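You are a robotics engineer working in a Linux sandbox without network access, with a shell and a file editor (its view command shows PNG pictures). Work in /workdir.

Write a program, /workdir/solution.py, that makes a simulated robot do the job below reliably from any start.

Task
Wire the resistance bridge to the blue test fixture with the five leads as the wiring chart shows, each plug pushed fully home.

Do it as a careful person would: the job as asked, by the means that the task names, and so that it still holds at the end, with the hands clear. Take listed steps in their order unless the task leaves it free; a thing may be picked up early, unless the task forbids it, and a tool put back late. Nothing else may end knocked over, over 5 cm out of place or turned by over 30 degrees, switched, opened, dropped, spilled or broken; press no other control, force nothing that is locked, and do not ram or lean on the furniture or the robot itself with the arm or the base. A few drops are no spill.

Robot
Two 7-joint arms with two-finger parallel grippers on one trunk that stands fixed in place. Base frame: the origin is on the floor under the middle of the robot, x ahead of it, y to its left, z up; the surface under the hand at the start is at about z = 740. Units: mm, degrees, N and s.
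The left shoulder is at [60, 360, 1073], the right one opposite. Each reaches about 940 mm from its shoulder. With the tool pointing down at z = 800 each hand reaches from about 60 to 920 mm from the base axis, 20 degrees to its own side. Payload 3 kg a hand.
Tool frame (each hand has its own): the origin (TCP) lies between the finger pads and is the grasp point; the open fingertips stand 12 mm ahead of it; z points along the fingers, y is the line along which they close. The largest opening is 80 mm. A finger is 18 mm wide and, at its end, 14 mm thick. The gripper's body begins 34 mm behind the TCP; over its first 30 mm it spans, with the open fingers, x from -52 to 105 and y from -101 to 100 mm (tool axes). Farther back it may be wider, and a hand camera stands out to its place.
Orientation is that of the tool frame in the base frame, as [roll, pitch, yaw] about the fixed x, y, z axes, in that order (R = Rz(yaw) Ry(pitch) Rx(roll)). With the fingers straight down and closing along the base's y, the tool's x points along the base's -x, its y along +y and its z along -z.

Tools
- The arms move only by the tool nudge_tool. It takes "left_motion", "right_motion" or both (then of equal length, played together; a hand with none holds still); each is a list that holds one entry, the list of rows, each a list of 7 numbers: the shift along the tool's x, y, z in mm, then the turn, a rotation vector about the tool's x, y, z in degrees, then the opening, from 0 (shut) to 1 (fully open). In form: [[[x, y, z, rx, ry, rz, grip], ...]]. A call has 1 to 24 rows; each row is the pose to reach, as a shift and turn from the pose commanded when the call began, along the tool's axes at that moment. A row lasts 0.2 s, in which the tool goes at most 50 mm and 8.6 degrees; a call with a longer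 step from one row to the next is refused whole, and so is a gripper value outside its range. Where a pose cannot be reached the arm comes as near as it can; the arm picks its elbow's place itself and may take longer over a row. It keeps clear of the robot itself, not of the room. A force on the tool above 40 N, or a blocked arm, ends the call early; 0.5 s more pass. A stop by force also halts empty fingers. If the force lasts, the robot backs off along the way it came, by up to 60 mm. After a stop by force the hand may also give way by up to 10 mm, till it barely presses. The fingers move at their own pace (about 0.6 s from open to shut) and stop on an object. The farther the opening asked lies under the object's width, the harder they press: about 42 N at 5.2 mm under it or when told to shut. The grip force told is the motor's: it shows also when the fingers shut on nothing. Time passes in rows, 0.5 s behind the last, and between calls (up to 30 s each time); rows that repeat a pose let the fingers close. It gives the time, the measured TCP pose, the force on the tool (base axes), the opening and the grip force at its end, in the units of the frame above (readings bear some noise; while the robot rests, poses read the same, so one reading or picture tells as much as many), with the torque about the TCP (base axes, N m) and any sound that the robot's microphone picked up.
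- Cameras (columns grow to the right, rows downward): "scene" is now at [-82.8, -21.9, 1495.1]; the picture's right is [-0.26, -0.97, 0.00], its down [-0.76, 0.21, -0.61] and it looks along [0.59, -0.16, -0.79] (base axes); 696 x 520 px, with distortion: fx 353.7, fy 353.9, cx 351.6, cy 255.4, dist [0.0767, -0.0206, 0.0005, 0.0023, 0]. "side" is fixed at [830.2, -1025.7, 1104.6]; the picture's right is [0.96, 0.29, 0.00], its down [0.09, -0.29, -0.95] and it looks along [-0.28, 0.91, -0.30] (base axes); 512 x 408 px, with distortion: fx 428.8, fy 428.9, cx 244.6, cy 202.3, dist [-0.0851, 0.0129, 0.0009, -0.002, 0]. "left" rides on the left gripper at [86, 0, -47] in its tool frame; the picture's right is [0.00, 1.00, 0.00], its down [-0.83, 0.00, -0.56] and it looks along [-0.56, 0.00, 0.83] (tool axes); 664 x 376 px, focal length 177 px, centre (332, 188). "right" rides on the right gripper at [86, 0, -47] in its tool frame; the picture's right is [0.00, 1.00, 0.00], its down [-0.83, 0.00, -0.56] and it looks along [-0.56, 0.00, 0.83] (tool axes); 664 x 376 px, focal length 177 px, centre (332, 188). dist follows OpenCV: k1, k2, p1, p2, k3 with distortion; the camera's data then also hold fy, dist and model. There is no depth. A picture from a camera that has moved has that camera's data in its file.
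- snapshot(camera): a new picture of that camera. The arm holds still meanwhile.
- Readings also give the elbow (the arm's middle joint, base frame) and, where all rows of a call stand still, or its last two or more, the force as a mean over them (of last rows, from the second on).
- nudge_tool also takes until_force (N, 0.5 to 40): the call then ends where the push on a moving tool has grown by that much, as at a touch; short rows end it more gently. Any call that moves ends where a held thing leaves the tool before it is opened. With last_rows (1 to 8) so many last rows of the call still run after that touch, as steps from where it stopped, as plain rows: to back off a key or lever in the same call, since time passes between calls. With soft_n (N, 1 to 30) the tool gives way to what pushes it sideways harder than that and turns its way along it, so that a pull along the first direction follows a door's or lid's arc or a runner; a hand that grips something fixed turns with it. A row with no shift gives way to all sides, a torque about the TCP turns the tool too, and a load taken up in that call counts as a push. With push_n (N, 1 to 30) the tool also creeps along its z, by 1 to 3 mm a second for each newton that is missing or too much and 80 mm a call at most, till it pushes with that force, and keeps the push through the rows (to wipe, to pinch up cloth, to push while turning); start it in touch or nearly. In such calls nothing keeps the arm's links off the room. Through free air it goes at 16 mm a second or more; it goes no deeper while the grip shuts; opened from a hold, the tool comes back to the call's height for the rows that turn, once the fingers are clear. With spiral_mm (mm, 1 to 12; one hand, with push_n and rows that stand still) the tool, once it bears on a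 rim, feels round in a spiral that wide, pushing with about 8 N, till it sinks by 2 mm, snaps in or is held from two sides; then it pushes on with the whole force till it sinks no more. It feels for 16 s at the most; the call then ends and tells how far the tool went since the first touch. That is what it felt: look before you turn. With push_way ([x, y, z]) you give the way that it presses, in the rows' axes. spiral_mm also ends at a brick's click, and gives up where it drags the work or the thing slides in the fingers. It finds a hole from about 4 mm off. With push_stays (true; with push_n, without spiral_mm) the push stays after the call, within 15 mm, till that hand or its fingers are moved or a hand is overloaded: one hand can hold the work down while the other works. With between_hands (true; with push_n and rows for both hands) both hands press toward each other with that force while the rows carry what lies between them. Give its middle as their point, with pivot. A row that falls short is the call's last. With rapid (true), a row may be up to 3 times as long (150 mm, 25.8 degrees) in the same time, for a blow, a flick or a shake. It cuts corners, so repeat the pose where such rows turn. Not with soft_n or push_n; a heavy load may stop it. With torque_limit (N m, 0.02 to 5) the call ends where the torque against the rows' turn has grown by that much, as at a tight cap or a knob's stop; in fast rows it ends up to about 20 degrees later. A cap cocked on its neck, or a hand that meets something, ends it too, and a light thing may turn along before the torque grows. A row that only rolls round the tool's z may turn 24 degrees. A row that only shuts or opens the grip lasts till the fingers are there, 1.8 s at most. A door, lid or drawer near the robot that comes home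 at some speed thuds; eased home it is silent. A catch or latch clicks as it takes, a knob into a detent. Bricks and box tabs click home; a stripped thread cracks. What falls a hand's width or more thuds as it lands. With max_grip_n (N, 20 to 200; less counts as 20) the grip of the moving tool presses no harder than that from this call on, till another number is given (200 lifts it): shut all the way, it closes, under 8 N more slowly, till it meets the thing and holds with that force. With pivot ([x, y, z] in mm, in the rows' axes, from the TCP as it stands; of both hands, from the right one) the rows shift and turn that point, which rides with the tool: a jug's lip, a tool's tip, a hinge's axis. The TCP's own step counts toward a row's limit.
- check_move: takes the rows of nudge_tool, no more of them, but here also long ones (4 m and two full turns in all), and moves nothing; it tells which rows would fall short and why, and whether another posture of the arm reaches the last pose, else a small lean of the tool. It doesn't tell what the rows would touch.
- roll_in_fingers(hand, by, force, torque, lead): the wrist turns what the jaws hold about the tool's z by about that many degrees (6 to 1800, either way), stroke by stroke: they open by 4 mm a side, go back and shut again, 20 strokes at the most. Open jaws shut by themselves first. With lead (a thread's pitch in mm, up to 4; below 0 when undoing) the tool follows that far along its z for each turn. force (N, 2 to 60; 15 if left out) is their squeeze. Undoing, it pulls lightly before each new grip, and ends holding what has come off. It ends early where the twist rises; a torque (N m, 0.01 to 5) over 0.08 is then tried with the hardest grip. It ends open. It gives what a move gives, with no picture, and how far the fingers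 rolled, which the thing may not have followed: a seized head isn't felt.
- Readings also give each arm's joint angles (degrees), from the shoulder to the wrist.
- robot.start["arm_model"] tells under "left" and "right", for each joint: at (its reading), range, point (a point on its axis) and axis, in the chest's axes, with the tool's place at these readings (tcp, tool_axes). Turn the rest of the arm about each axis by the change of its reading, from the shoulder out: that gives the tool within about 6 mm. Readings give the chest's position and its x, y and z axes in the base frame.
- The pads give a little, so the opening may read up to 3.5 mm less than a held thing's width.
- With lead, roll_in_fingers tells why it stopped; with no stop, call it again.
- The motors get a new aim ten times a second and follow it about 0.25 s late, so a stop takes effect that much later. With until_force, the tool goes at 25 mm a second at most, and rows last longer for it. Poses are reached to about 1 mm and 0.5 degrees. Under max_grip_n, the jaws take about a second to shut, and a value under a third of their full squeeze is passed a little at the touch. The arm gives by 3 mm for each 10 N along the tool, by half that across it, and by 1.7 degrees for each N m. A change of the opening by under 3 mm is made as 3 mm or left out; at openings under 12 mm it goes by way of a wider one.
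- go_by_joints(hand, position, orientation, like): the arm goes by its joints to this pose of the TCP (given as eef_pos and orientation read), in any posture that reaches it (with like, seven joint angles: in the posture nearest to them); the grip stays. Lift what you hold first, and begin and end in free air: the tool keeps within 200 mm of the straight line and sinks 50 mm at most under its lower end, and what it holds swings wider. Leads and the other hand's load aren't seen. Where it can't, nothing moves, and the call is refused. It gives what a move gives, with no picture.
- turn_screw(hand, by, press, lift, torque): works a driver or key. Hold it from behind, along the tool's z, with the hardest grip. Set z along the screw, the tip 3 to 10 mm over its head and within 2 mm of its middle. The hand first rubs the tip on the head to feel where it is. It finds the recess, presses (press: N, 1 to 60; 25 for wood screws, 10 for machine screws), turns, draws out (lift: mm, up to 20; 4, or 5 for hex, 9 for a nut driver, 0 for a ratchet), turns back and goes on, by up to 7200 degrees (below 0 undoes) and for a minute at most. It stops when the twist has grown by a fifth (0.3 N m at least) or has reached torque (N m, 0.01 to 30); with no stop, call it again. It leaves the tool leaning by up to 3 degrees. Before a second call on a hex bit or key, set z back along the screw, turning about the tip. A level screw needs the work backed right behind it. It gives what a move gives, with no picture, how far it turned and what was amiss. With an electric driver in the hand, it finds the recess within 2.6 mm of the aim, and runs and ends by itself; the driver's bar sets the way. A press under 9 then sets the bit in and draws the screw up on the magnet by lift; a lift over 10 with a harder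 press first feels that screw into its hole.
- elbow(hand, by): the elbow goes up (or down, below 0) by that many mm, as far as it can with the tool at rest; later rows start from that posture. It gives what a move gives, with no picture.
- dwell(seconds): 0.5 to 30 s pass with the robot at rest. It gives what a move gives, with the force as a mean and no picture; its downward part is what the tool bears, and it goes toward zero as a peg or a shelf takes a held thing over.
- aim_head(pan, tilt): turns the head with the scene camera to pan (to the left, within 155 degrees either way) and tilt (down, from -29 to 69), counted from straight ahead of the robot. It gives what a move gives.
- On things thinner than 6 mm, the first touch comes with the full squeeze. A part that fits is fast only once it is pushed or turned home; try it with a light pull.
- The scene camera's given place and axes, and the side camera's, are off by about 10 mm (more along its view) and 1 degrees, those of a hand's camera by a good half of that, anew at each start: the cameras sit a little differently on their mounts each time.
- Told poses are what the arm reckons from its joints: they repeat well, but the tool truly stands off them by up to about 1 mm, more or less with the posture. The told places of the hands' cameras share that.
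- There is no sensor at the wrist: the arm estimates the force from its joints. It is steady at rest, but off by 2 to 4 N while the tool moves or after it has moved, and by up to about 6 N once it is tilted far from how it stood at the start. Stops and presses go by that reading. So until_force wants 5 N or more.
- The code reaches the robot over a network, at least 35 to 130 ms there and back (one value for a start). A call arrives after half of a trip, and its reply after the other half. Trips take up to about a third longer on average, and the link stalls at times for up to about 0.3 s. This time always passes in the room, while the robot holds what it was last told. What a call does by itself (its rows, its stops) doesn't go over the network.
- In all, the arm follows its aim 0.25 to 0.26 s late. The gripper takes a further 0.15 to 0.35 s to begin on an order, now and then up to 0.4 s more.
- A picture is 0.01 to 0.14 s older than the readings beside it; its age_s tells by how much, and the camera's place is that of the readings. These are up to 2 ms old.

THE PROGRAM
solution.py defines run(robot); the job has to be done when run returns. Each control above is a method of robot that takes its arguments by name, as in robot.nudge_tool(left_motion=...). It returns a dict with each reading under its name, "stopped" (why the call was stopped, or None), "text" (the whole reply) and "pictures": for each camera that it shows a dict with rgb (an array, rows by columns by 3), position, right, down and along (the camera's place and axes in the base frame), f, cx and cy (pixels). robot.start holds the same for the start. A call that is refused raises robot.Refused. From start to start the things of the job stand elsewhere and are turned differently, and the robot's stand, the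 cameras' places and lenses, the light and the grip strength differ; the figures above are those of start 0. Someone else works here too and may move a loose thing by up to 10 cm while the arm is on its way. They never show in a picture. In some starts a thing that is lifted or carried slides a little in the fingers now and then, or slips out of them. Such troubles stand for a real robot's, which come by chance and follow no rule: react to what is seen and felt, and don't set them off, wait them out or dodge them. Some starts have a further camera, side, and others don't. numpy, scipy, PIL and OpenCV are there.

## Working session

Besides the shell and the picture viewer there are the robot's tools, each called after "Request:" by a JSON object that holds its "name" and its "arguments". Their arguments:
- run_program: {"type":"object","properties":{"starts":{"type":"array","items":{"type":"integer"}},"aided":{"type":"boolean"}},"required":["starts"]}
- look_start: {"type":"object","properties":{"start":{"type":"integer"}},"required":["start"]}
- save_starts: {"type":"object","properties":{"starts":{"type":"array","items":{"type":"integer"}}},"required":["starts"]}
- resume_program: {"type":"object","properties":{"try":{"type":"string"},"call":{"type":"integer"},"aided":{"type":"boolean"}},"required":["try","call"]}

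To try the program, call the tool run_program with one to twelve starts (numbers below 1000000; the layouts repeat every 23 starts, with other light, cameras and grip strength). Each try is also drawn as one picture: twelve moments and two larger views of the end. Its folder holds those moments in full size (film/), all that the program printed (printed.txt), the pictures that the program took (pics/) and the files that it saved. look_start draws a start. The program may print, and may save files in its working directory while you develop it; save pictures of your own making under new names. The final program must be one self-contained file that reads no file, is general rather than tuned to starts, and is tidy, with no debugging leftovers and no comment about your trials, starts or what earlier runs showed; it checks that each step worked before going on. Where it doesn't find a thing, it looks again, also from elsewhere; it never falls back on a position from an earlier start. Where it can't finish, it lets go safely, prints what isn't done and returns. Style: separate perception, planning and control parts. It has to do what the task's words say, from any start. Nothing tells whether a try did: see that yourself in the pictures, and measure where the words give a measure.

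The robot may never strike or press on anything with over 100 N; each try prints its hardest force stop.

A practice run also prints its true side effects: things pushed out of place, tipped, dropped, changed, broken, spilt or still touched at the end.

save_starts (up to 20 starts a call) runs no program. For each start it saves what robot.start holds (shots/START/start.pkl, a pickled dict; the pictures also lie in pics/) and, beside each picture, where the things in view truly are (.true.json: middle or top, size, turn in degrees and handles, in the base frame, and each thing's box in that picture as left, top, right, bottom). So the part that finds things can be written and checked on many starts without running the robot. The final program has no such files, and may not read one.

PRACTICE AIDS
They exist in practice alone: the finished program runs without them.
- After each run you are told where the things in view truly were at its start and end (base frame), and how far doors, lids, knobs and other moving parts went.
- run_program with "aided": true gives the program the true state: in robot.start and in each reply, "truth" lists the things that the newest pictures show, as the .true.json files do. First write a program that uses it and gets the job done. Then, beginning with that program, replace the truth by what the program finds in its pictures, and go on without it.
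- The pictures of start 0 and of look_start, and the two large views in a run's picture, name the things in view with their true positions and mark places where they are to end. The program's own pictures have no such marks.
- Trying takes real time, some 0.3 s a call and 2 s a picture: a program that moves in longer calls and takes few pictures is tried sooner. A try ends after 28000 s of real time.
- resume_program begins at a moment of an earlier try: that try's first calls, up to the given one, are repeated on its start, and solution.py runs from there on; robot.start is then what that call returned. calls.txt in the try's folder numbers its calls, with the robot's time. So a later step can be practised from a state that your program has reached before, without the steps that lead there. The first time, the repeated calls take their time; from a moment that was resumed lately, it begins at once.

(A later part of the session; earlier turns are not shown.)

```bash
cd /workdir && cat src/a_geometry.py src/n_scout.py
```

```text
"""Wires the resistance bridge to the test fixture as the wiring chart shows.

The right hand does the work with its own camera.  It measures both rows of
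sockets and reads the chart.  Then, for one plug after another, it looks over
the table, frees the plug if it is hemmed in, feels it into its socket and
pushes till it snaps home.  Last, it checks both panels by eye.

Lengths are in mm, angles in degrees, and places in the robot's base frame.
"""
import itertools
from dataclasses import dataclass, field, replace
from functools import partial

import cv2
import numpy as np
from scipy import ndimage
from scipy.optimize import least_squares
from scipy.spatial import cKDTree
from scipy.spatial.transform import Rotation

# =============================================================================
# The things, and geometry
# =============================================================================

COLOURS = ("red", "yellow", "green", "blue", "black")
NOMINAL_TABLE = 740.0
TABLE_LEFT, TABLE_EDGE = -208.0, -265.0     # the left and front edges, from the middle socket of the bridge
SOCKET_HEIGHT = 40.0
SOCKET_PITCH = 42.0
SOCKET_RADIUS = 8.0
BRIDGE, FIXTURE = 0, 1
BOX_NAMES = ("bridge", "fixture")
OUTER_SIDE = {BRIDGE: -1, FIXTURE: 1}       # the side of each box that is turned away from the other
PLUG_RADIUS = 6.5
PIN_TIP, BODY_FRONT, BODY_BACK, PLUG_END = 28.5, 10.5, -17.5, -28.5   # along a plug, from its middle
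FOOT = (96.0, 16.0)     # the front feet of a box, to either side and inwards from its middle socket
WRIST_MIDDLE = 20.0
UP = np.array([0.0, 0.0, 1.0])


class Unfinished(Exception):
    """The job can't be carried on."""


def unit(vector):
    vector = np.asarray(vector, float)
    return vector / np.linalg.norm(vector)


def direction(heading):
    angle = np.radians(heading)
    return np.stack([np.cos(angle), np.sin(angle), 0.0 * angle], axis=-1)


def heading_of(vector):
    return np.degrees(np.arctan2(vector[1], vector[0]))


def wrap(angle):
    return (angle + 180.0) % 360.0 - 180.0


def unwound(heading):
    """A heading as it lies within the range of the wrist."""
    return WRIST_MIDDLE + wrap(heading - WRIST_MIDDLE)


def turned(rotation_vector):
    return Rotation.from_rotvec(rotation_vector, degrees=True).as_matrix()


def hand_axes(heading, lean):
    """Tool axes with the camera behind and the fingers leaning towards the heading."""
    ahead, angle = direction(heading), np.radians(lean)
    z = ahead * np.sin(angle) - UP * np.cos(angle)
    x = -ahead * np.cos(angle) - UP * np.sin(angle)
    return np.column_stack([x, np.cross(z, x), z])


@dataclass
class Pose:
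    """A place of the TCP, with the heading and lean of hand_axes."""
    position: np.ndarray
    heading: float
    lean: float

    @property
    def axes(self):
        return hand_axes(self.heading, self.lean)

    def shifted(self, shift):
        return Pose(self.position + shift, self.heading, self.lean)

    def at_height(self, height):
        return self.shifted((height - self.position[2]) * UP)

    def towards(self, other, share):
        return Pose(self.position + share * (other.position - self.position),
                    self.heading + share * (other.heading - self.heading),
                    self.lean + share * (other.lean - self.lean))


@dataclass
class Panel:
    """A row of five sockets: its middle, and the heading that leads into them."""
    middle: np.ndarray
    heading: float

    @property
    def inward(self):
        return direction(self.heading)

    @property
    def right(self):
        return direction(self.heading - 90.0)

    def socket(self, index):
        return self.middle + (index - 2) * SOCKET_PITCH * self.right

    def point(self, right, inward, height):
        """A place given from the foot of the middle socket."""
        return self.middle + right * self.right + inward * self.inward + (height - SOCKET_HEIGHT) * UP

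    def local(self, points):
        axes = np.column_stack([self.right, self.inward, UP])
        return (np.asarray(points) - self.middle) @ axes + SOCKET_HEIGHT * UP


@dataclass
class Block:
    """An upright box, given by its limits in a panel's frame."""
    frame: Panel
    low: tuple
    high: tuple

    def distance(self, points):
        """Distance of points from the box, below 0 inside it."""
        local = self.frame.local(points)
        beyond = np.maximum(self.low - local, local - self.high)
        return np.linalg.norm(np.maximum(beyond, 0), axis=-1) + np.minimum(beyond.max(axis=-1), 0)

    def hides(self, eye, points):
        """Whether the box stands between the eye and each point."""
        start = self.frame.local(eye)
        rays = self.frame.local(points) - start + 1e-6
        near, far = (self.low - start) / rays, (self.high - start) / rays
        entry, leave = np.minimum(near, far).max(axis=-1), np.maximum(near, far).min(axis=-1)
        return (entry < leave) & (entry < 1) & (leave > 0)


@dataclass
class Plug:
    """A loose plug: its middle, the heading of its pin, how well it was seen, and how far its pin dips."""
    colour: str
    middle: np.ndarray
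    heading: float
    score: float = 0.0
    dip: float = 0.0

    def along(self, distance):
        angle = np.radians(self.dip)
        return self.middle + distance * (np.cos(angle) * direction(self.heading) - np.sin(angle) * UP)


@dataclass
class Bench:
    """What is known of the work place.  The frame is the bridge's front as first found."""
    frame: Panel
    panels: list
    white: np.ndarray = field(default_factory=lambda: np.ones(3))
    plugged: dict = field(default_factory=dict)

    @property
    def table(self):
        return self.frame.middle[2] - SOCKET_HEIGHT

    def boxes(self):
        return [Block(self.panels[BRIDGE], (-113, 0, 0), (113, 150, 105)),
                Block(self.panels[FIXTURE], (-116, 0, 0), (116, 150, 82))]

    def plugged_sockets(self, box):
        return [index for number, index in self.plugged if number == box]

    def seated_plugs(self, bottom=SOCKET_HEIGHT - 7):
        return [Block(self.panels[number], ((index - 2) * SOCKET_PITCH - 7, -42, bottom),
                      ((index - 2) * SOCKET_PITCH + 7, 0, SOCKET_HEIGHT + 7))
                for number, index in self.plugged]


# =============================================================================
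# Control: looking
# =============================================================================

CAMERA = np.array([86.0, 0.0, -47.0])
SEARCH_POSES = [Pose(np.array([x, y, NOMINAL_TABLE + 250.0]), heading, 20.0) for x, y, heading in (
    (450, -150, 20), (450, 0, 20), (400, -300, 45), (450, -150, -20), (400, 150, -10), (450, 100, 55))]
SURVEY_VIEWS = (((10, -170, 150), -40, 10), ((0, -130, 190), 0, -20), ((0, -160, 150), 45, 10))
LABEL_HEIGHTS = ((49.5, 62.0), (49.0, 64.0))
FRONT_VIEW, FURTHER_VIEWS = (0, -165, 165), ((0, -250, 190), (-100, -220, 180), (100, -220, 180))
PLAIN_MATCH, SURE_MATCH, FAR_MOVE = 0.55, 0.66, 12.0
PLAIN_PLUG = {colour: 0.62 if colour == "black" else 0.5 for colour in COLOURS}


class Scout:
    """Takes the hand's camera round the bench and keeps what is known of it up to date."""

    def __init__(self, arm):
        self.arm, self.mount = arm, Mount()
        self.bench, self.faces = None, []

    def view(self):
        return View(self.arm.picture(), self.mount, self.arm.opening)

    def look(self, frame, place, turn, lean):
        """A picture with the camera at a place in a panel's frame."""
        heading = unwound(frame.heading + turn)
        pose = within_reach(Pose(frame.point(*place) - hand_axes(heading, lean) @ CAMERA, heading, lean))
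        for lost in (False, True):
            self.arm.keep_posture(lost)
            if self.arm.go(pose):
                break
        return self.view()

    def look_down(self, right, inward):
        """A picture of the table around a place in the bench's frame."""
        return self.look(self.bench.frame, (right + 25, min(inward, -45), 185), 90, -10)

    def search(self):
        """Looks about till one picture shows both rows of sockets; gives the bridge's first."""
        for pose in SEARCH_POSES:
            self.arm.go(pose)
            for row in find_panels(self.view(), NOMINAL_TABLE):
                for right in (0, 130, -130):
                    view = self.look(row, (right, -200, 170), 0, 15)
                    panels = find_panels(view, NOMINAL_TABLE)
                    if len(panels) == 2:
                        return view, sorted(panels, key=lambda panel: blueness(view, panel))
        raise Unfinished("the bridge and the fixture weren't found")

    def survey(self):
        """Measures the camera's mount and both panels, afresh if the pictures don't agree."""
        for _ in range(3):
            first, panels = self.search()
            between = Panel((panels[BRIDGE].middle + panels[FIXTURE].middle) / 2, panels[BRIDGE].heading)
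            views = [first] + [self.look(between, *stand) for stand in SURVEY_VIEWS]
            fronts = [self.look(panel, (0, -140, 118), 0, 30) for panel in panels]
            mount = Mount()
            for _ in range(3):
                mount, panels, misses = calibrate(views + fronts, panels, mount)
            if (len(misses) >= 20 and np.median(np.abs(misses)) < 0.8
                    and all(len(sight_sockets(*seen)) >= 4 for seen in zip(fronts, panels))):
                self.mount, self.bench = mount, Bench(panels[BRIDGE], panels, mat_colour(views[2], between))
                self.faces = [Face(*seen) for seen in zip(fronts, panels, LABEL_HEIGHTS)]
                return
        raise Unfinished("the sockets couldn't be measured")

    def chart(self):
        """Reads the wiring chart, from further places if need be."""
        for place in ((130, -40, 380), (70, -60, 400), (190, -60, 400), (130, -120, 330)):
            wiring = read_chart(self.look(self.bench.frame, place, 0, 36), self.bench, self.faces)
            if wiring:
                return wiring
        raise Unfinished("the wiring chart couldn't be read")

    def follow(self, view, box, proof=PLAIN_MATCH):
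        """Notes where a picture shows a box to stand; gives how far it has moved, or None if it isn't seen.

        A move is only believed if the match is as good as the proof asked for.
        """
        known, face, plugged = self.bench.panels[box], self.faces[box], self.bench.plugged_sockets(box)
        score, panel = face.locate(view, known, 8, plugged)
        if score < SURE_MATCH:
            score, panel = max((score, panel), face.locate(view, known, 110, plugged), key=lambda pair: pair[0])
        aside, inward, _ = known.local(panel.middle)
        log('    follow', box, '%.2f' % score, known.local(panel.middle)[:2], '%.1f' % (panel.heading - known.heading))
        moved = abs(aside) > 1.5 or abs(inward) > 3.0 or abs(panel.heading - known.heading) > 2.0
        if score < (proof if moved else PLAIN_MATCH):
            return None
        if moved:
            self.bench.panels[box] = panel
        return np.hypot(aside, inward)

    def face_box(self, box):
        """A picture of a box's panel from in front, wherever the box now stands."""
        places = [FRONT_VIEW] + list(FURTHER_VIEWS)
        for _ in range(8):
            view = self.look(self.bench.panels[box], places[0], 0, 20)
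            moved = self.follow(view, box)
            if moved is not None and moved < FAR_MOVE and places[0] == FRONT_VIEW:
                return view
            places = places[1:] + places[:1] if moved is None else [FRONT_VIEW] + list(FURTHER_VIEWS)
        raise Unfinished(f"the {BOX_NAMES[box]} wasn't found again")

    def find_boxes(self):
        for box in (FIXTURE, BRIDGE):
            self.face_box(box)

    def strip(self, views):
        """The whole strip of table in front of the boxes."""
        return TopView(views, self.bench, (-230, -290), (560, 90), 1.25)

    def overview(self):
        rights = sorted((-130, 60, 250, 440), reverse=self.bench.frame.local(self.arm.position)[0] > 150)
        return self.strip([self.look_down(right, -110) for right in rights])

    def around(self, view, place, reach):
        right, inward, _ = self.bench.frame.local(place)
        return TopView([view], self.bench, (right - reach, max(inward - reach, -320)),
                       (right + reach, inward + reach), 1.0)

    def close_up(self, colour, place, cable):
        """The table around a place, and the plug of this colour there, if any; from aside if it is hidden."""
        for aside in (0, 85, -70):
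            for _ in range(2):
                right, inward, _ = self.bench.frame.local(place)
                top = self.around(self.look_down(right + aside, inward), place, 125)
                plugs = find_plugs(top, colour, 1, cable)
                plug = plugs[0] if plugs and plugs[0].score > PLAIN_PLUG[colour] else None
                if plug is None or np.linalg.norm((plug.middle - place)[:2]) < 50:
                    break
                place = plug.middle
            if plug:
                break
        return top, plug

    def measure(self, top, plug):
        """The plug with its height and dip, from a second picture taken from its side."""
        frame = self.bench.frame
        side = min(direction(plug.heading + 90), direction(plug.heading - 90), key=lambda way: way @ frame.inward)
        right, inward, _ = frame.local(plug.along(-25) + 130 * side)
        view = self.look(frame, (right, inward, 185), plug.heading - frame.heading, -10)
        aside = self.around(view, plug.middle, 70)
        measured = refine_plug([top, aside], plug)
        log('   measure %.2f -> %.2f dip %.1f lift %.1f' % (plug.score, measured.score, measured.dip, measured.middle[2] - plug.middle[2]), (measured.middle - plug.middle)[:2])
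        return resting(measured, self.bench.table) if measured.score > 0.8 * plug.score else plug

    def seated(self, box):
        """The colour of the plug in each socket of a box, or None."""
        view = self.face_box(box)
        return [seated_colour(view, self.bench, box, index) for index in range(5)]

    def protrusions(self, box):
        """How much further than the others each of a box's five plugs stands out."""
        panel = self.bench.panels[box]
        view = self.look(panel, (0, -90, 195), 0, 0)
        lengths = np.array([seated_length(view, panel, index) for index in range(5)])
        log('   lengths', lengths)
        return lengths - np.median(lengths)
```

```bash
cd /workdir && cat src/c_leads.py; ls runs | tail -5; cat dbg.py dbg2.py
```

```text
# =============================================================================
# Perception: leads and plugs
# =============================================================================

def ramp(values, low, high):
    return np.clip((values - low) / (high - low), 0.0, 1.0)


def colour_shares(rgb):
    """How much each pixel of a white-balanced image looks like each bright lead."""
    red, green, blue = np.moveaxis(rgb / (rgb.max(axis=-1, keepdims=True) + 6.0), -1, 0)
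    return {"red": ramp(red - np.maximum(green, blue), 0.2, 0.45),
            "yellow": ramp(np.minimum(red, green) - blue, 0.24, 0.44),
            "green": ramp(green - np.maximum(red, blue), 0.08, 0.24),
            "blue": ramp(blue - red, 0.32, 0.5)}


def behind_hand(view, points):
    """Whether points are out of the picture or may be hidden by the fingers."""
    column, row = np.moveaxis(view.project(points) - view.centre, -1, 0)
    reach = (view.opening / 2 + 14) * 1.8 + 20 + 1.1 * (row - 42)
    return (row > 140) | (row < -186) | (np.abs(column) > 330) | ((row > 42) & (np.abs(column) < reach))


class TopView:
    """A patch of the table seen from straight above, pieced together from views."""

    def __init__(self, views, bench, low, high, step):
        self.views, self.frame, self.low, self.step = views, bench.frame, np.array(low, float), step
        self.eye = views[0].position if len(views) == 1 else None
        right, inward = np.meshgrid(*(np.arange(a, b, step) for a, b in zip(low, high)))
        self.places = self.frame.point(right[..., None], inward[..., None], PLUG_RADIUS - 1.0)
        nearest = np.full(right.shape, np.inf)
        self.shares = {name: np.zeros(right.shape, np.float32) for name in COLOURS + ("pin",)}
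        for view in views:
            hidden = behind_hand(view, self.places)
            for block in bench.boxes() + bench.seated_plugs():
                hidden |= Block(block.frame, np.subtract(block.low, 2), np.add(block.high, 2)).hides(
                    view.position, self.places)
            distance = np.where(hidden, np.inf, np.linalg.norm(self.places - view.position, axis=-1))
            rgb = np.nan_to_num(view.sample(view.rgb, self.places)) / bench.white.astype(np.float32)
            for name, share in self.classify(rgb, hidden).items():
                np.copyto(self.shares[name], share, where=distance < nearest, casting="unsafe")
            nearest = np.minimum(nearest, distance)
        self.seen = np.isfinite(nearest)

    def disc(self, width):
        size = 2 * int(width / self.step / 2) + 1
        return cv2.getStructuringElement(cv2.MORPH_ELLIPSE, (size, size))

    def classify(self, rgb, hidden):
        rgb = cv2.GaussianBlur(rgb, (0, 0), 0.6 / self.step) + 1.0
        shares = colour_shares(rgb)
        lightest, darkest = rgb.max(axis=-1), rgb.min(axis=-1)
        other = hidden | (sum(shares.values()) > 0.3)
        mat = np.where(other, np.median(lightest[~other]), lightest)
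        ground = cv2.medianBlur(np.clip(mat, 1, 255).astype(np.uint8), 2 * int(25 / self.step) + 1)
        shares["black"] = np.clip(np.log(ground / lightest) / 0.35, -0.2, 2.0)
        light, long = np.clip(np.log(darkest / ground) / 0.5, -0.4, 1.5), np.ones((1, int(35 / self.step)), np.uint8)
        edges = np.maximum(*(cv2.morphologyEx(light, cv2.MORPH_OPEN, line) for line in (long, long.T)))
        shares["pin"] = light - np.maximum(edges, 0)
        return shares

    def pixels(self, points):
        """Where points show.  With a single view, their height counts."""
        if self.eye is not None:
            rays = points - self.eye
            points = self.eye + rays * (self.places[0, 0, 2] - self.eye[2]) / rays[..., 2:]
        return (self.frame.local(points)[..., :2] - self.low) / self.step

    def value(self, image, points):
        column, row = np.moveaxis(self.pixels(points), -1, 0)
        return ndimage.map_coordinates(image, [row, column], order=1)

    def pin_mask(self):
        share = self.shares["pin"]
        return (cv2.morphologyEx(share, cv2.MORPH_TOPHAT, self.disc(8)) > 0.4) & (share > 0.15)

    def lead_mask(self, colour):
        """Where a lead of this colour shows.  Black must stand out from shadows."""
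        share = self.shares[colour]
        if colour == "black":
            share = cv2.morphologyEx(share, cv2.MORPH_TOPHAT, self.disc(17))
        return cv2.morphologyEx((share > 0.6).astype(np.uint8), cv2.MORPH_OPEN, self.disc(2.5)) > 0


# What tells a plug from above.  Each cue is a strip that has to stand out against one or two
# others; a strip is (back, front, from, to) along and across the plug.
PLUG_CUES = (
    ("lead", (-16, 9, 3.5, 6), [(-16, 9, 8, 10)]),
    ("lead", (-16, 9, -6, -3.5), [(-16, 9, -10, -8)]),
    ("lead", (5, 9, -5, 5), [(12, 16, -5, 5)]),
    ("lead", (-16.5, -12, -6, 6), [(-29, -23, 5, 7), (-29, -23, -7, -5)]),
    ("lead", (-40, -22, -1, 1), [(-40, -26, 5, 7), (-40, -26, -7, -5)]),
    ("pin", (12.5, 26, -0.8, 0.8), [(12.5, 26, 3.5, 5.5), (12.5, 26, -5.5, -3.5)]),
)


def plug_scores(top, colour, middles, headings, dips=0.0):
    """How much it looks as if a plug lay at each of these poses, from 0 to 1."""
    dips = np.radians(dips + 0.0 * headings)[:, None]
    axes = np.cos(dips) * direction(headings) - np.sin(dips) * UP
    sides = np.cross(axes, -UP if top.eye is None else middles - top.eye)
    origins = top.pixels(middles)
    lengthwise, crosswise = (top.pixels(middles + way / np.linalg.norm(way, axis=1, keepdims=True)) - origins
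                             for way in (axes, sides))
    maps = np.stack([origins, lengthwise, crosswise], axis=-1).transpose(1, 0, 2).astype(np.float32)

    def mean(image, strip):
        along, across = np.meshgrid(np.linspace(*strip[:2], 5), np.linspace(*strip[2:], 4))
        columns, rows = maps @ np.array([np.ones(along.size), along.ravel(), across.ravel()], np.float32)
        return cv2.remap(image, columns, rows, cv2.INTER_LINEAR).mean(axis=1)

    logs = []
    for kind, strip, others in PLUG_CUES:
        image = top.shares[colour if kind == "lead" else kind]
        contrasts = [mean(image, strip) - mean(image, other) for other in others]
        contrast = np.min(contrasts, axis=0)
        if kind == "lead":
            contrast = (contrast + np.mean(contrasts, axis=0)) / 2
        logs.append(np.log(0.04 + np.tanh(1.3 * np.maximum(contrast, 0))))
    return np.exp(np.mean(logs, axis=0))


def refine_plug(tops, plug):
    """The best pose near that of the plug, with its score.  Two views also give its height and dip."""
    near, lifts = range(-3, 4), range(-3, 4) if len(tops) > 1 else [0]
    grid = np.array(list(itertools.product((-2, 0, 2), near, near, lifts, lifts)), float)
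    for size in (1.0, 1.0, 0.5, 0.3, 0.15):
        steps = size * grid * [1.5, 0.7, 2.0, 1.0, 3.5]
        middles = plug.along(steps[:, :1]) + steps[:, 1:2] * direction(plug.heading + 90) + steps[:, 3:4] * UP
        headings, dips = plug.heading + steps[:, 2], plug.dip + steps[:, 4]
        scores = np.mean([plug_scores(top, plug.colour, middles, headings, dips) for top in tops], axis=0)
        best = np.argmax(scores)
        plug = Plug(plug.colour, middles[best], wrap(headings[best]), float(scores[best]), dips[best])
    return plug


def resting(plug, table):
    """A plug's pose from two views, brought in line with how a plug can lie.

    Its shadow and its drooping cable make the back of a plug look low, most of all a black one.
    """
    bias, doubt = (6.0, 3.5) if plug.colour == "black" else (1.8, 2.2)
    dip = plug.dip + bias if abs(plug.dip + bias) > doubt else 0.0
    height = table + PLUG_RADIUS + (BODY_FRONT if dip > 0 else BODY_BACK) * np.sin(np.radians(dip))
    on_cable = plug.middle[2] > height + 2.8
    return replace(plug, middle=plug.middle if on_cable else np.append(plug.middle[:2], height), dip=dip)


def guesses_by_body(top, colour, count):
    """Coarse matches for a plug, searched wherever its colour is thick."""
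    stride = max(1, round(2.0 / top.step))
    body = cv2.GaussianBlur(top.shares[colour], (0, 0), 4.0 / top.step)[::stride, ::stride]
    seeds = top.places[::stride, ::stride][body > (0.3 if colour == "black" else 0.6)][:30000] + UP
    if len(seeds) == 0:
        return
    headings = np.arange(0.0, 360.0, 10.0)
    scores = np.array([plug_scores(top, colour, seeds, np.full(len(seeds), heading)) for heading in headings])
    best = scores.max(axis=0)
    for _ in range(count):
        peak = np.argmax(best)
        if best[peak] > 0.1:
            yield Plug(colour, seeds[peak], headings[np.argmax(scores[:, peak])])
        best[np.linalg.norm(seeds - seeds[peak], axis=1) < 25] = 0


def guesses_by_pin(top, colour):
    """A plug at either end of each bright streak that could be a pin."""
    _, labels = cv2.connectedComponents(top.pin_mask().astype(np.uint8))
    for label in np.nonzero(np.bincount(labels.ravel())[1:] * top.step ** 2 > 18)[0] + 1:
        places = top.places[labels == label]
        middle = places.mean(axis=0)
        axis = np.linalg.svd(places - middle, full_matrices=False)[2][0]
        if 8 < np.ptp(places @ axis) < 24:
            for way in (axis, -axis):
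                yield Plug(colour, middle - (PIN_TIP + BODY_FRONT) / 2 * way + UP, heading_of(way))


def guesses_by_cable(colour, cable):
    """A plug at the end of a cable that has been followed from its other plug."""
    if cable is not None and len(cable) > 5:
        for k in range(3):
            yield Plug(colour, cable[k], heading_of(cable[k] - cable[k + 3]))


def weighed(plug, cable):
    """A match, marked down if it is black and lies on the middle of a cable that has been followed to its end."""
    if plug.colour != "black" or cable is None or len(cable) < 40:
        return plug
    distances = np.linalg.norm(cable - plug.middle, axis=1)
    return replace(plug, score=plug.score - 0.27 * (distances[:3].min() > 20 and distances[7:].min() < 18))


def find_plugs(top, colour, count, cable):
    """The best few matches for a loose plug of this colour, best first.  Its cable is None if it isn't known."""
    guesses = itertools.chain(guesses_by_body(top, colour, count + 3), guesses_by_pin(top, colour),
                              guesses_by_cable(colour, cable))
    plugs = []
    for plug in sorted((weighed(refine_plug([top], guess), cable) for guess in guesses), key=lambda plug: -plug.score):
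        on_table = (top.frame.local(plug.middle)[:2] > (TABLE_LEFT, TABLE_EDGE)).all()
        if on_table and all(np.linalg.norm(plug.middle - better.middle) > 18 for better in plugs):
            plugs.append(plug)
    return plugs[:count]


def trace_cable(top, plug, length=420.0, stride=10.0):
    """Points along the cable, from the plug's end on."""
    share = cv2.GaussianBlur(top.lead_mask(plug.colour).astype(np.float32), (0, 0), 1.5 / top.step)
    bends = np.arange(-24.0, 24.1, 3.0)
    paths = plug.along(PLUG_END)[None, None]
    headings, scores = np.array([plug.heading + 180.0]), np.zeros(1)
    for _ in range(int(length / stride)):
        turns = (headings[:, None] + bends).ravel()
        parents = np.repeat(np.arange(len(paths)), len(bends))
        steps = stride * direction(turns)
        probes = paths[parents, -1][:, None] + steps[:, None] * np.array([0.33, 0.67, 1.0])[:, None]
        gains = scores[parents] + top.value(share, probes).mean(axis=1) - np.tile((bends / 35) ** 2, len(paths))
        order = np.argsort(-gains)
        cells = np.round(np.column_stack([probes[order, -1, :2] / 1.5, turns[order] / 8]))
        keep = order[np.sort(np.unique(cells, axis=0, return_index=True)[1])[:120]]
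        paths = np.concatenate([paths[parents[keep]], probes[keep, -1:]], axis=1)
        headings, scores = turns[keep], gains[keep]
    return paths[0]


def shows_at(top, colour, places):
    return top.value(cv2.dilate(top.lead_mask(colour).astype(np.float32), top.disc(5)), places) > 0.5


def cable_end(top, other):
    """Follows a cable from its other plug to where it is last seen, and gives the way back from there."""
    path = trace_cable(top, other, 480.0)
    runs = np.nonzero(np.convolve(shows_at(top, other.colour, path), np.ones(3), "valid") == 3)[0]
    return path[:runs[-1] + 3][::-1] if len(runs) else None


def lead_bulk(top):
    """Where each lead lies: 1 for its cable and 4 for a plug."""
    def graded(mask):
        _, labels, stats, _ = cv2.connectedComponentsWithStats(cv2.morphologyEx(mask, cv2.MORPH_OPEN, top.disc(9)))
        plugs = (labels > 0) & (stats[labels, cv2.CC_STAT_AREA] * top.step ** 2 > 150)
        return (mask + 3 * plugs).astype(np.float32)

    bulk = {name: graded(top.lead_mask(name).astype(np.uint8)) for name in COLOURS[:4]}
    casters = np.sqrt(sum(bulk.values())) + 2.0 * top.pin_mask() + 6.0 * ~top.seen
    shadow = cv2.GaussianBlur(casters.astype(np.float32), (0, 0), 4.5 / top.step)
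    dark = cv2.morphologyEx(top.shares["black"] - 1.3 * shadow, cv2.MORPH_TOPHAT, top.disc(31))
    dark = ((dark > 0.85) & (top.shares["black"] > 1.0) & (shadow < 1.0)).astype(np.uint8)
    dark &= cv2.erode(top.seen.astype(np.uint8), top.disc(56))
    dark = cv2.morphologyEx(dark, cv2.MORPH_CLOSE, top.disc(8)) | (top.lead_mask("black") & (shadow < 0.05))
    bulk["black"] = graded(cv2.morphologyEx(dark, cv2.MORPH_OPEN, top.disc(2.5)))
    return bulk


def lead_clutter(top, colour):
    """What the leads of other colours put in the way of the fingers."""
    bulk, pins = lead_bulk(top), top.pin_mask()
    clutter = np.max([bulk[name] for name in COLOURS if name != colour], axis=0)
    _, labels = cv2.connectedComponents(pins.astype(np.uint8))
    touching = np.isin(labels, labels[cv2.dilate(clutter, top.disc(9)) > 1])
    return np.maximum(clutter, 2 * (pins & touching & (cv2.dilate(clutter, top.disc(46)) > 1)), dtype=np.float32)


def bright_colour(rgb):
    """The bright colour that most of these white-balanced pixels have, or None."""
    shares = {name: share.mean() for name, share in colour_shares(np.nan_to_num(rgb)).items()}
    return max(shares, key=shares.get) if max(shares.values()) > 0.45 else None


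def seated_colour(view, bench, box, index):
    """The colour of the plug in a socket, or None, from a picture of the panel from in front and above."""
    panel, right = bench.panels[box], (index - 2) * SOCKET_PITCH
    body = view.sample(view.rgb, panel.point(right + np.arange(-3.0, 3.1)[None, :, None],
                                             np.arange(-26.0, -14.0)[:, None, None], SOCKET_HEIGHT))
    paper = median_colour(view, panel.point(np.arange(-100.0, 100.0)[None, :, None], 0.0, 48.0))
    return bright_colour(body / bench.white) or ("black" if np.median(body) < 0.5 * paper.mean() else None)


def seated_length(view, panel, index):
    """How far a plug's body stands out of its socket, from a picture taken from above."""
    right, eye = (index - 2) * SOCKET_PITCH, panel.local(view.position)
    widening = np.hypot(1.0, (eye[0] - right) / (eye[2] - SOCKET_HEIGHT))
    lengths, shares = np.arange(20.0, 52.0, 0.5), []

    def strip(offset):
        rights = right + widening * (offset + np.array([-0.5, 0.0, 0.5]))
        places = panel.point(rights[None, :, None], -lengths[:, None, None], SOCKET_HEIGHT)
        return view.sample(view.rgb, places).mean(axis=1)

    for side in (-1, 1):
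        flank, ground = strip(5.0 * side), strip(10.0 * side)
        body = flank[:8].mean(axis=0) - ground
        shares.append(np.clip(((flank - ground) * body).sum(axis=1) / ((body ** 2).sum(axis=1) + 1), 0, 1))
    return lengths[np.argmax(np.cumsum(np.min(shares, axis=0) - 0.6))]


def held_colour(view, bench, hand, back):
    """The colour of the plug between the fingers, given the place of its body's back."""
    steps = np.arange(-3.0, 3.1, 0.5)
    places = back + steps[None, :, None] * hand.axes[:, 1] + steps[:, None, None] * UP
    return bright_colour(view.sample(view.rgb, places) / bench.white) or "black"


def hangs_on_fingers(before, after):
    """Whether anything beyond the fingertips has moved while the fingers opened between two pictures."""
    column, row = before.centre.astype(int)
    old, new = (cv2.GaussianBlur(view.rgb, (0, 0), 1.0)[row - 60:row + 34, column - 130:column + 130]
                for view in (before, after))
    near = np.ones((5, 5), np.uint8)
    change = np.maximum(new - cv2.dilate(old, near), cv2.erode(old, near) - new).max(axis=-1)
    log('    hangs', (change > 0.2 * np.median(old)).sum())
    return (change > 0.2 * np.median(old)).sum() > 60


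def likeliest_ends(top, plugs, count):
    """Of several matches for a plug, those that look best and have a long cable behind them."""
    def merit(plug):
        mask = cv2.dilate(top.lead_mask(plug.colour).astype(np.float32), top.disc(3))
        return plug.score + 0.3 * top.value(mask, trace_cable(top, plug, 150.0)).mean()
    return sorted(plugs, key=merit, reverse=True)[:count]
035_start242
035_start247
036_start201
036_start247
036_start270

# ---- development helpers ----
import pickle,time,sys
LOG=open('log.txt','w')
def log(*a):
    with np.printoptions(precision=1,suppress=True,linewidth=200): print(*a,file=LOG,flush=True)
def truth(r):
    T=r.get('truth',[]); return T['things'] if isinstance(T,dict) else T
def true_plugs(robot,col,cams=('scene',)):
    T=[]
    for c in cams:
        try: T+=[t for t in truth(robot.snapshot(camera=c)) if t not in T]
        except Exception as e: pass
    P=[t for t in T if t['name']==col+' banana plug']; L=[t for t in T if t['name']==col+' test lead']
    out=[]
    for t in P:
        c=np.array(t['centre']); hd=t.get('yaw',0)+90
        if L:
            e=min(np.array(L[0]['corners']),key=lambda e:np.linalg.norm(e-c))
            if direction(hd)@(c-e)<0: hd+=180
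        out.append((c,wrap(hd),t.get('tilt')))
    out.sort(key=lambda a:a[0]@direction(-45))
    return out
PICS=[]
def _picture(self):
    r=self.robot.snapshot(camera=self.side); p=r['pictures'][self.side]
    PICS.append(dict(truth=truth(r),opening=self.opening,t=self.reply['time_s'],by=[sys._getframe(k).f_code.co_name for k in (2,3)],pic={k:(cv2.imencode('.png',v)[1] if k=='rgb' else v) for k,v in p.items()}))
    with open('pics.pkl','ab') as f: pickle.dump(PICS[-1],f)
    return p
Arm.picture=_picture
# ---- development wrappers ----
_survey=Scout.survey
def survey(self):
    _survey(self); pickle.dump((self.mount.turn,self.mount.shift,[(p.middle,p.heading) for p in self.bench.panels],self.bench.white,len(PICS)),open('cal.pkl','wb'))
    log('mount',self.mount.turn,self.mount.shift,[(p.middle,round(float(p.heading),1)) for p in self.bench.panels])
Scout.survey=survey
_attempt=Job.attempt
def attempt(self,end,step):
    LOG.write('#p%d c%d '%(len(PICS),CALLS[0]))
    with open('state.pkl','ab') as f: pickle.dump((len(PICS),CALLS[0],[(p.middle,p.heading) for p in self.bench.panels],dict(self.bench.plugged),self.handler.aim),f)
    return _attempt(self,end,step)
Job.attempt=attempt
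CALLS=[0]
_run=run
class Counted:
    def __init__(s,r): s.r=r
    def __getattr__(s,k):
        v=getattr(s.r,k)
        if k in('start','Refused'): return v
        def f(**kw): CALLS[0]+=1; return v(**kw)
        return f
def run(robot):
    t=time.time(); _run(Counted(robot)); log('END wall %.0f'%(time.time()-t))
_play=Arm.play
def play(self,rows,**o):
    ok=_play(self,rows,**o)
    [log('      SHORT', l[-90:], self.reading('joint angles')) for l in self.reply['text'].split('\n') if 'out of reach' in l]
    st=str(self.reply['stopped'])
    if not ok and (not o.keys()&{'until_force','spiral_mm'} or np.linalg.norm(self.force)>25): log('   STOP c%d'%CALLS[0],[sys._getframe(k).f_code.co_name for k in (1,2,3,4)],self.force,st[:150])
    return ok
Arm.play=play
```

```bash
cd /workdir && grep -v -E '^\s+(push|follow|hangs|rock|enter|spiral)' runs/036_start270/log.txt | cut -c1-170 | head -90; cat t56.py
```

```text
mount [ 0.2 -0.4 -0.5] [ 4.8  1.1 -3.2] [(array([592.1,  -5.9, 781. ]), 44.9), (array([ 784.1, -182.9,  781. ]), 44.1)]
#p12 c32 the yellow lead to socket 2 of the bridge t=40
   plug (array([-165.4, -119.2]), 137, '0.86') 
   shift 3.4 beh -5 hd 137 lean 0 op 22 [-170.4 -119.5] (array([-169.7, -103.2]), 113)
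    down [ 0.3 -0.1 -0.7] [-3.6 -1.   6.6] False [ -63.5  -62.   118.8  125.7   80.1   51.7 -135.9]
   STOP c38 ['nudge', 'grip', 'take', 'shift'] [-1.7  0.6  1.6] stopped in row 1 (right hand): the force on the tool passed its limit at 40 N (the readings are from after
    took 11.6 [ 0.6 -0.  -0.7]
#p19 c59 the yellow lead to socket 2 of the bridge t=82
   plug (array([-167.6, -102.7]), 113, '0.85') 
   measure 0.85 -> 0.85 dip -0.7 lift 1.0 [ 0.8 -1.8]
   insert 0.0 beh 10 hd 113 lean 26 op 25 [-156.5 -107.1] None
    down [-0.4 -0.2 -0.8] [-0.8  0.6  1.1] True [ -77.9  -53.4  123.4  127.2   98.1   60.8 -135.8]
    took 11.7 [-0.4 -0.3 -0.8]
unhook the green lead to socket 3 of the bridge
#p28 c100 the yellow lead to socket 2 of the bridge t=148
    down [ 0.  -0.3  0.2] [-1.6  0.4  1.3] False [-77.5 -68.3 115.8 118.5 110.6  45.5 -71.8]
    step [ 1.  41.9  3.4] [-13.9  -6.3  12.2] 11.7 None
draw 120.1298512856294
#p36 c126 the green lead to socket 5 of the fixture t=187
   plug (array([348. , -31.8]), -53, '0.89') 
   shift 8.9 beh 2 hd -98 lean -24 op 44 [346.1 -31.5] (array([ 401.6, -175.6]), -91)
    down [ 0.  -0.1 -0.9] [-0.8 -1.   5.2] False [-144.5  -81.3  119.9   66.4   92.7   74.8   67. ]
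    took 11.6 [-0.2  0.1 -0.9]
    shift stopped stopped in row 6 (right hand): the force on the tool changed by as much as was asked; the commanded pose now lies on the row's line, as far along as the
   MISHAP the lead is caught, or has slipped
draw 121.57373109500205
#p46 c166 the green lead to socket 5 of the fixture t=262
   plug (array([383.7, -25.2]), -73, '0.87') 
   shift 10.2 beh 10 hd -118 lean -24 op 44 [374.8 -20.6] (array([ 395.9, -170. ]), -89)
    down [ 0.1  0.7 -1.1] [-1.5 -0.1  4.4] False [-145.7  -82.9  120.2   63.7   94.7   67.    84.7]
    took 12.1 [-1.   3.6 -1.1]
    shift stopped stopped in row 10 (right hand): the force on the tool changed by as much as was asked; the commanded pose now lies on the row's line, as far along as th
   MISHAP the lead is caught, or has slipped
   STOP c180 ['go', 'lay', 'let_go', 'attempt'] [-2.3  0.4  1. ] stopped in row 3 (right hand): the held thing left the tool; the commanded pose is now the measured one
      SHORT  row 2 (row 2: joint 1 at its end (1 is at the shoulder); short by 2.0 mm and 8.0 degrees) [-161.1  -80.8  106.9   25.5   72.7   96.   113.2]
#p57 c207 the green lead to socket 3 of the bridge t=327
   plug (array([-120. ,    6.4]), 136, '0.91') 
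   shift 4.1 beh -5 hd -43 lean 12 op 22 [-125.     6.3] (array([-129.3, -115.5]), -14)
    down [ 0.7 -0.5 -0.8] [ 0.3 -1.7  5.8] False [-73.7 -84.7 109.5  99.7  77.2  62.8  56. ]
    took 11.9 [-0.1 -0.4 -0.8]
    shift stopped stopped in row 6 (right hand): the force on the tool changed by as much as was asked; the commanded pose now lies on the row's line, as far along as the
   MISHAP the lead is caught, or has slipped
#p66 c241 the green lead to socket 3 of the bridge t=384
   plug (array([-132.4,   -1.8]), 144, '0.82') 
   shift 2.9 beh -5 hd -35 lean 0 op 22 [-137.4   -2.7] (array([-153.8, -106.4]), -28)
    down [ 0.1  0.2 -0.8] [-0.2 -0.4  1.8] True [-74.6 -83.1 108.8 101.8  86.7  70.1  41.1]
    took 11.7 [ 0.1  0.2 -0.8]
#p77 c288 the green lead to socket 3 of the bridge t=470
   plug (array([-155.5, -103.9]), 117, '0.85') 
   measure 0.85 -> 0.81 dip -4.0 lift -0.4 [ 0.4 -1. ]
   insert 0.0 beh 10 hd 117 lean 28 op 25 [-144.9 -107.3] None
    down [0.4 0.2 2.5] [-0.1  0.   3.7] True [ -80.2  -54.3  122.1  126.4   97.3   66.  -140.9]
    took 11.6 [0.1 0.1 2.6]
#p86 c326 the black lead to socket 5 of the bridge t=536
   plug (array([-147.8, -150.6]), 136, '0.92') 
   measure 0.92 -> 0.87 dip -4.7 lift -1.0 [0. 0.]
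   insert 0.0 beh 10 hd 136 lean 26 op 25 [-137.8 -150.4] None
    down [-0.5  0.2 -0.7] [0.2 1.1 1.1] True [ -77.9  -54.2  120.1  129.7   89.    69.4 -155.5]
    took 11.7 [-0.5  0.2 -0.7]
    left in [20.4 27.8  0.1]
   MISHAP the plug didn't go home
#p95 c385 the black lead to socket 5 of the bridge t=628
   reseat
    down [ 0.1  0.  -0.2] [-0.9 -0.7  0.7] False [-105.2  -66.4  120.7  107.9  122.6   55.5 -104.7]
#p102 c417 the yellow lead to socket 1 of the fixture t=663
   plug (array([ 236.9, -113.6]), -1, '0.90') 
   measure 0.90 -> 0.90 dip -2.3 lift -1.4 [1.1 0.1]
   insert 0.0 beh 10 hd -1 lean 26 op 25 [ 230.3 -119.7] None
    down [ 0.3  0.1 -0.7] [-2.1 -1.   5.5] False [-100.8  -82.2  114.4  114.5  113.1   44.2  -44.6]
    took 11.6 [ 0.2 -0.1 -0.7]
#p111 c470 the blue lead to socket 4 of the bridge t=738
   plug (array([ -39.2, -226.7]), 119, '0.89') 
   measure 0.89 -> 0.88 dip -1.2 lift -0.6 [0.1 0.1]
   insert 0.3 beh 10 hd 119 lean 26 op 20 [ -29.5 -229.3] None
    down [-0.5  0.3 -0.8] [ 0.6 -0.4  1.8] True [ -87.8  -48.6  118.8  141.7   91.6   66.  -160.8]
    took 11.7 [-0.5  0.3 -0.7]
#p120 c516 the red lead to socket 2 of the fixture t=809
   plug (array([ 404.4, -211.7]), -48, '0.90') 
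   measure 0.90 -> 0.90 dip -1.8 lift 0.3 [ 0.7 -0.8]
   insert 0.0 beh 10 hd -48 lean 26 op 25 [ 395.5 -211.2] None
    down [-0.1 -0.1 -1. ] [-3.  -0.4  5.2] False [-123.2  -84.   115.5  102.4   86.7   37.9    5.4]
    took 11.6 [ 0.2  0.1 -1. ]
#p129 c574 the blue lead to socket 3 of the fixture t=900
   plug (array([ 405.6, -160.4]), -20, '0.89') 
   measure 0.89 -> 0.88 dip -3.3 lift -0.5 [ 0.8 -0.3]
   insert 0.0 beh 10 hd -21 lean 26 op 25 [ 397.3 -164. ] None
    down [-0.  -0.  -0.9] [-2.8 -1.1  4.9] False [-125.1  -84.2  115.3   97.6  100.6   40.3  -27.9]
    took 11.7 [ 0.1 -0.3 -1. ]
#p138 c617 the black lead to socket 4 of the fixture t=973
   plug (array([ 303.9, -153.2]), -14, '0.95') 
from tl import *
run=sys.argv[1]; R,V,b,k=setup2('runs/'+run)
idx=[int(l.split()[0][2:])-4 for l in open('runs/'+run+'/log.txt') if l.startswith('#p')]
if len(sys.argv)>2: idx=[idx[int(a)] for a in sys.argv[2:]]
ims=[]
for i in idx:
    top=TopView(V[i:i+4],b,(-200,-290),(440,70),1.25)
    rgb=np.zeros(top.places.shape,np.float32); near=np.full(top.seen.shape,np.inf)
    for v in V[i:i+4]:
        d=np.where(behind_hand(v,top.places),np.inf,np.linalg.norm(top.places-v.position,axis=-1))
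        rgb=np.where((d<near)[...,None],np.nan_to_num(v.sample(v.rgb,top.places)),rgb); near=np.minimum(near,d)
    im=rgb[::-1,:,::-1].astype(np.uint8).copy(); cv2.putText(im,str(i+4),(5,280),0,.6,(255,255,255),1); ims.append(im)
while len(ims)%3: ims.append(0*ims[0])
cv2.imwrite('v/a.png',np.vstack([np.hstack(ims[i:i+3]) for i in range(0,len(ims),3)]))
```

```bash
cd /workdir && for s in 201 247; do echo == $s; grep -v -E '^\s+(push|follow|hangs|rock|enter|spiral|down|measure)' runs/036_start$s/log.txt | cut -c1-150 | head -40; done
```

```text
== 201
mount [-0.2 -0.6 -0.1] [-5.6  0.3 -8.2] [(array([591.8,  -7.1, 779.9]), 44.9), (array([ 783.5, -184.8,  779.9]), 43.9)]
#p12 c30 the yellow lead to socket 2 of the bridge t=40
   plug (array([-165.7, -119.6]), 138, '0.90') 
   shift 3.1 beh -5 hd 138 lean 0 op 22 [-170.7 -119.9] (array([-161.6, -103.2]), 113)
    took 11.6 [0.1 0.5 0.2]
#p21 c65 the yellow lead to socket 2 of the bridge t=100
   plug (array([-157.1, -104.8]), 112, '0.88') 
   insert 0.0 beh 10 hd 112 lean 26 op 25 [-147.  -108.9] None
    took 11.6 [-0.1 -0.   0.1]
unhook the green lead to socket 3 of the bridge
#p30 c103 the yellow lead to socket 2 of the bridge t=163
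    step [-0.3 42.9  2.4] [-13.   -5.5   3.6] 11.6 None
draw 118.59871771268232
#p38 c134 the green lead to socket 5 of the fixture t=207
   plug (array([349.9, -32.3]), -53, '0.90') 
   rake 5.3 beh 10 hd -135 lean -38 op 14 [340.  -12.8] (array([ 340., -110.]), -135)
    raked [1.4 0.5 2.1] [2.2 3.6 5.4] None
draw 99.87209797878145
#p43 c159 the green lead to socket 5 of the fixture t=255
   plug (array([ 344.5, -125.1]), -72, '0.91') 
   shift 3.7 beh 10 hd 107 lean 0 op 22 [ 335.6 -120.5] (array([ 425.4, -118.2]), 118)
    took 11.6 [ 0.9 -0.4  0. ]
draw -8.1245019242943
#p50 c189 the green lead to socket 5 of the fixture t=314
   plug (array([ 435.3, -120.8]), -61, '0.90') 
   shift 3.6 beh 10 hd 118 lean 0 op 22 [ 425.7 -118. ] (array([ 425.1, -114.7]), 144)
    took 11.6 [ 0.8  0.3 -0.1]
      SHORT  row 4 (row 4: joint 1 at its end (1 is at the shoulder); short by 0.0 mm and 3.0 degrees) [-161.8  -83.3  100.3   25.1   56.2  103.1 -153
draw -17.61864885750621
#p59 c224 the green lead to socket 5 of the fixture t=378
   plug (array([ 434.8, -114.2]), -35, '0.91') 
   shift 3.4 beh -5 hd -35 lean 12 op 22 [ 439.7 -113.3] (array([ 439.8, -122.2]), -59)
    took 11.8 [ 0.6  0.2 -0.2]
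draw 2.6630444715774004
#p66 c259 the green lead to socket 5 of the fixture t=446
   plug (array([ 434.9, -118.9]), -59, '0.91') 
   shift 5.4 beh 10 hd -74 lean 0 op 27 [ 425.2 -116.5] (array([ 425.1, -114.4]), -37)
    took 11.6 [-0.3  0.3 -0.2]
draw -18.923416097779832
#p73 c293 the green lead to socket 5 of the fixture t=513
== 247
mount [ 0.5  0.2 -0.5] [ 3.7 -2.8 -3.9] [(array([590.3,  -6.9, 780.7]), 45.1), (array([ 782.5, -184. ,  780.7]), 44.1)]
#p12 c29 the yellow lead to socket 2 of the bridge t=37
   plug (array([-165.4, -119. ]), 137, '0.86') 
   insert 2.3 beh 10 hd 137 lean 26 op 20 [-155.  -118.4] None
    took 11.6 [-0.1  0.5 -0.3]
unhook the green lead to socket 3 of the bridge
#p21 c71 the yellow lead to socket 2 of the bridge t=104
    step [ 0.5 43.3  2.7] [-12.9  -7.4   5.3] 11.6 None
draw 118.71402059046707
#p29 c99 the green lead to socket 5 of the fixture t=145
   plug (array([350.3, -32.9]), -53, '0.91') 
   rake 5.1 beh 10 hd -134 lean -38 op 14 [340.5 -13.2] (array([ 340.5, -135. ]), -134)
    raked [30.4 28.8  2.1] [-0.5  1.3  1. ] stopped in row 6 (right hand): the force on the tool changed by as much as was asked; the commanded pose n
draw 102.627021028266
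#p34 c125 the green lead to socket 5 of the fixture t=192
   plug (array([ 346.1, -112.6]), -68, '0.91') 
   shift 3.3 beh 2 hd -68 lean 0 op 22 [ 344.3 -111.8] (array([ 425.4, -119.8]), -81)
    took 11.7 [0.1 0.3 0.1]
draw -49.8665026203919
#p41 c161 the green lead to socket 5 of the fixture t=266
   plug (array([ 428.6, -122.4]), -107, '0.90') 
   shift 2.8 beh 2 hd 72 lean 0 op 22 [ 427.6 -120.6] (array([ 425. , -120.6]), 123)
    took 11.7 [ 0.2 -0.6 -0. ]
#p48 c190 the green lead to socket 3 of the bridge t=320
   plug (array([ 55.3, -20.9]), 88, '0.73') 
   insert 2.0 beh 10 hd 58 lean 26 op 36 [ 62.8 -28.8] None
    took 11.6 [-0.1  0.  -0. ]
#p57 c243 the black lead to socket 5 of the bridge t=394
   plug (array([-147.7, -150.1]), 135, '0.91') 
   insert 0.0 beh 10 hd 135 lean 26 op 25 [-137.7 -150.1] None
    took 11.6 [ 0.6  0.1 -0.3]
#p66 c301 the yellow lead to socket 1 of the fixture t=487
   plug (array([251.7, -79.2]), 4, '0.90') 
   insert 0.6 beh 7 hd 4 lean 26 op 25 [247.3 -84. ] None
    took 11.8 [-0.3 -0.2 -0.4]
#p75 c351 the blue lead to socket 4 of the bridge t=570
   plug (array([ -39. , -226.4]), 119, '0.87') 
   insert 0.0 beh 10 hd 119 lean 26 op 25 [ -29.  -229.2] None
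    took 11.8 [-0.1 -0.2 -0.2]
#p84 c393 the red lead to socket 2 of the fixture t=635
```

```bash
cd /workdir && python t56.py 036_start270 0 2 3 4 5 6 7 8 9 && python -c "
import cv2; im=cv2.imread('v/a.png'); print(im.shape)"
```

```text
(864, 1536, 3)
```

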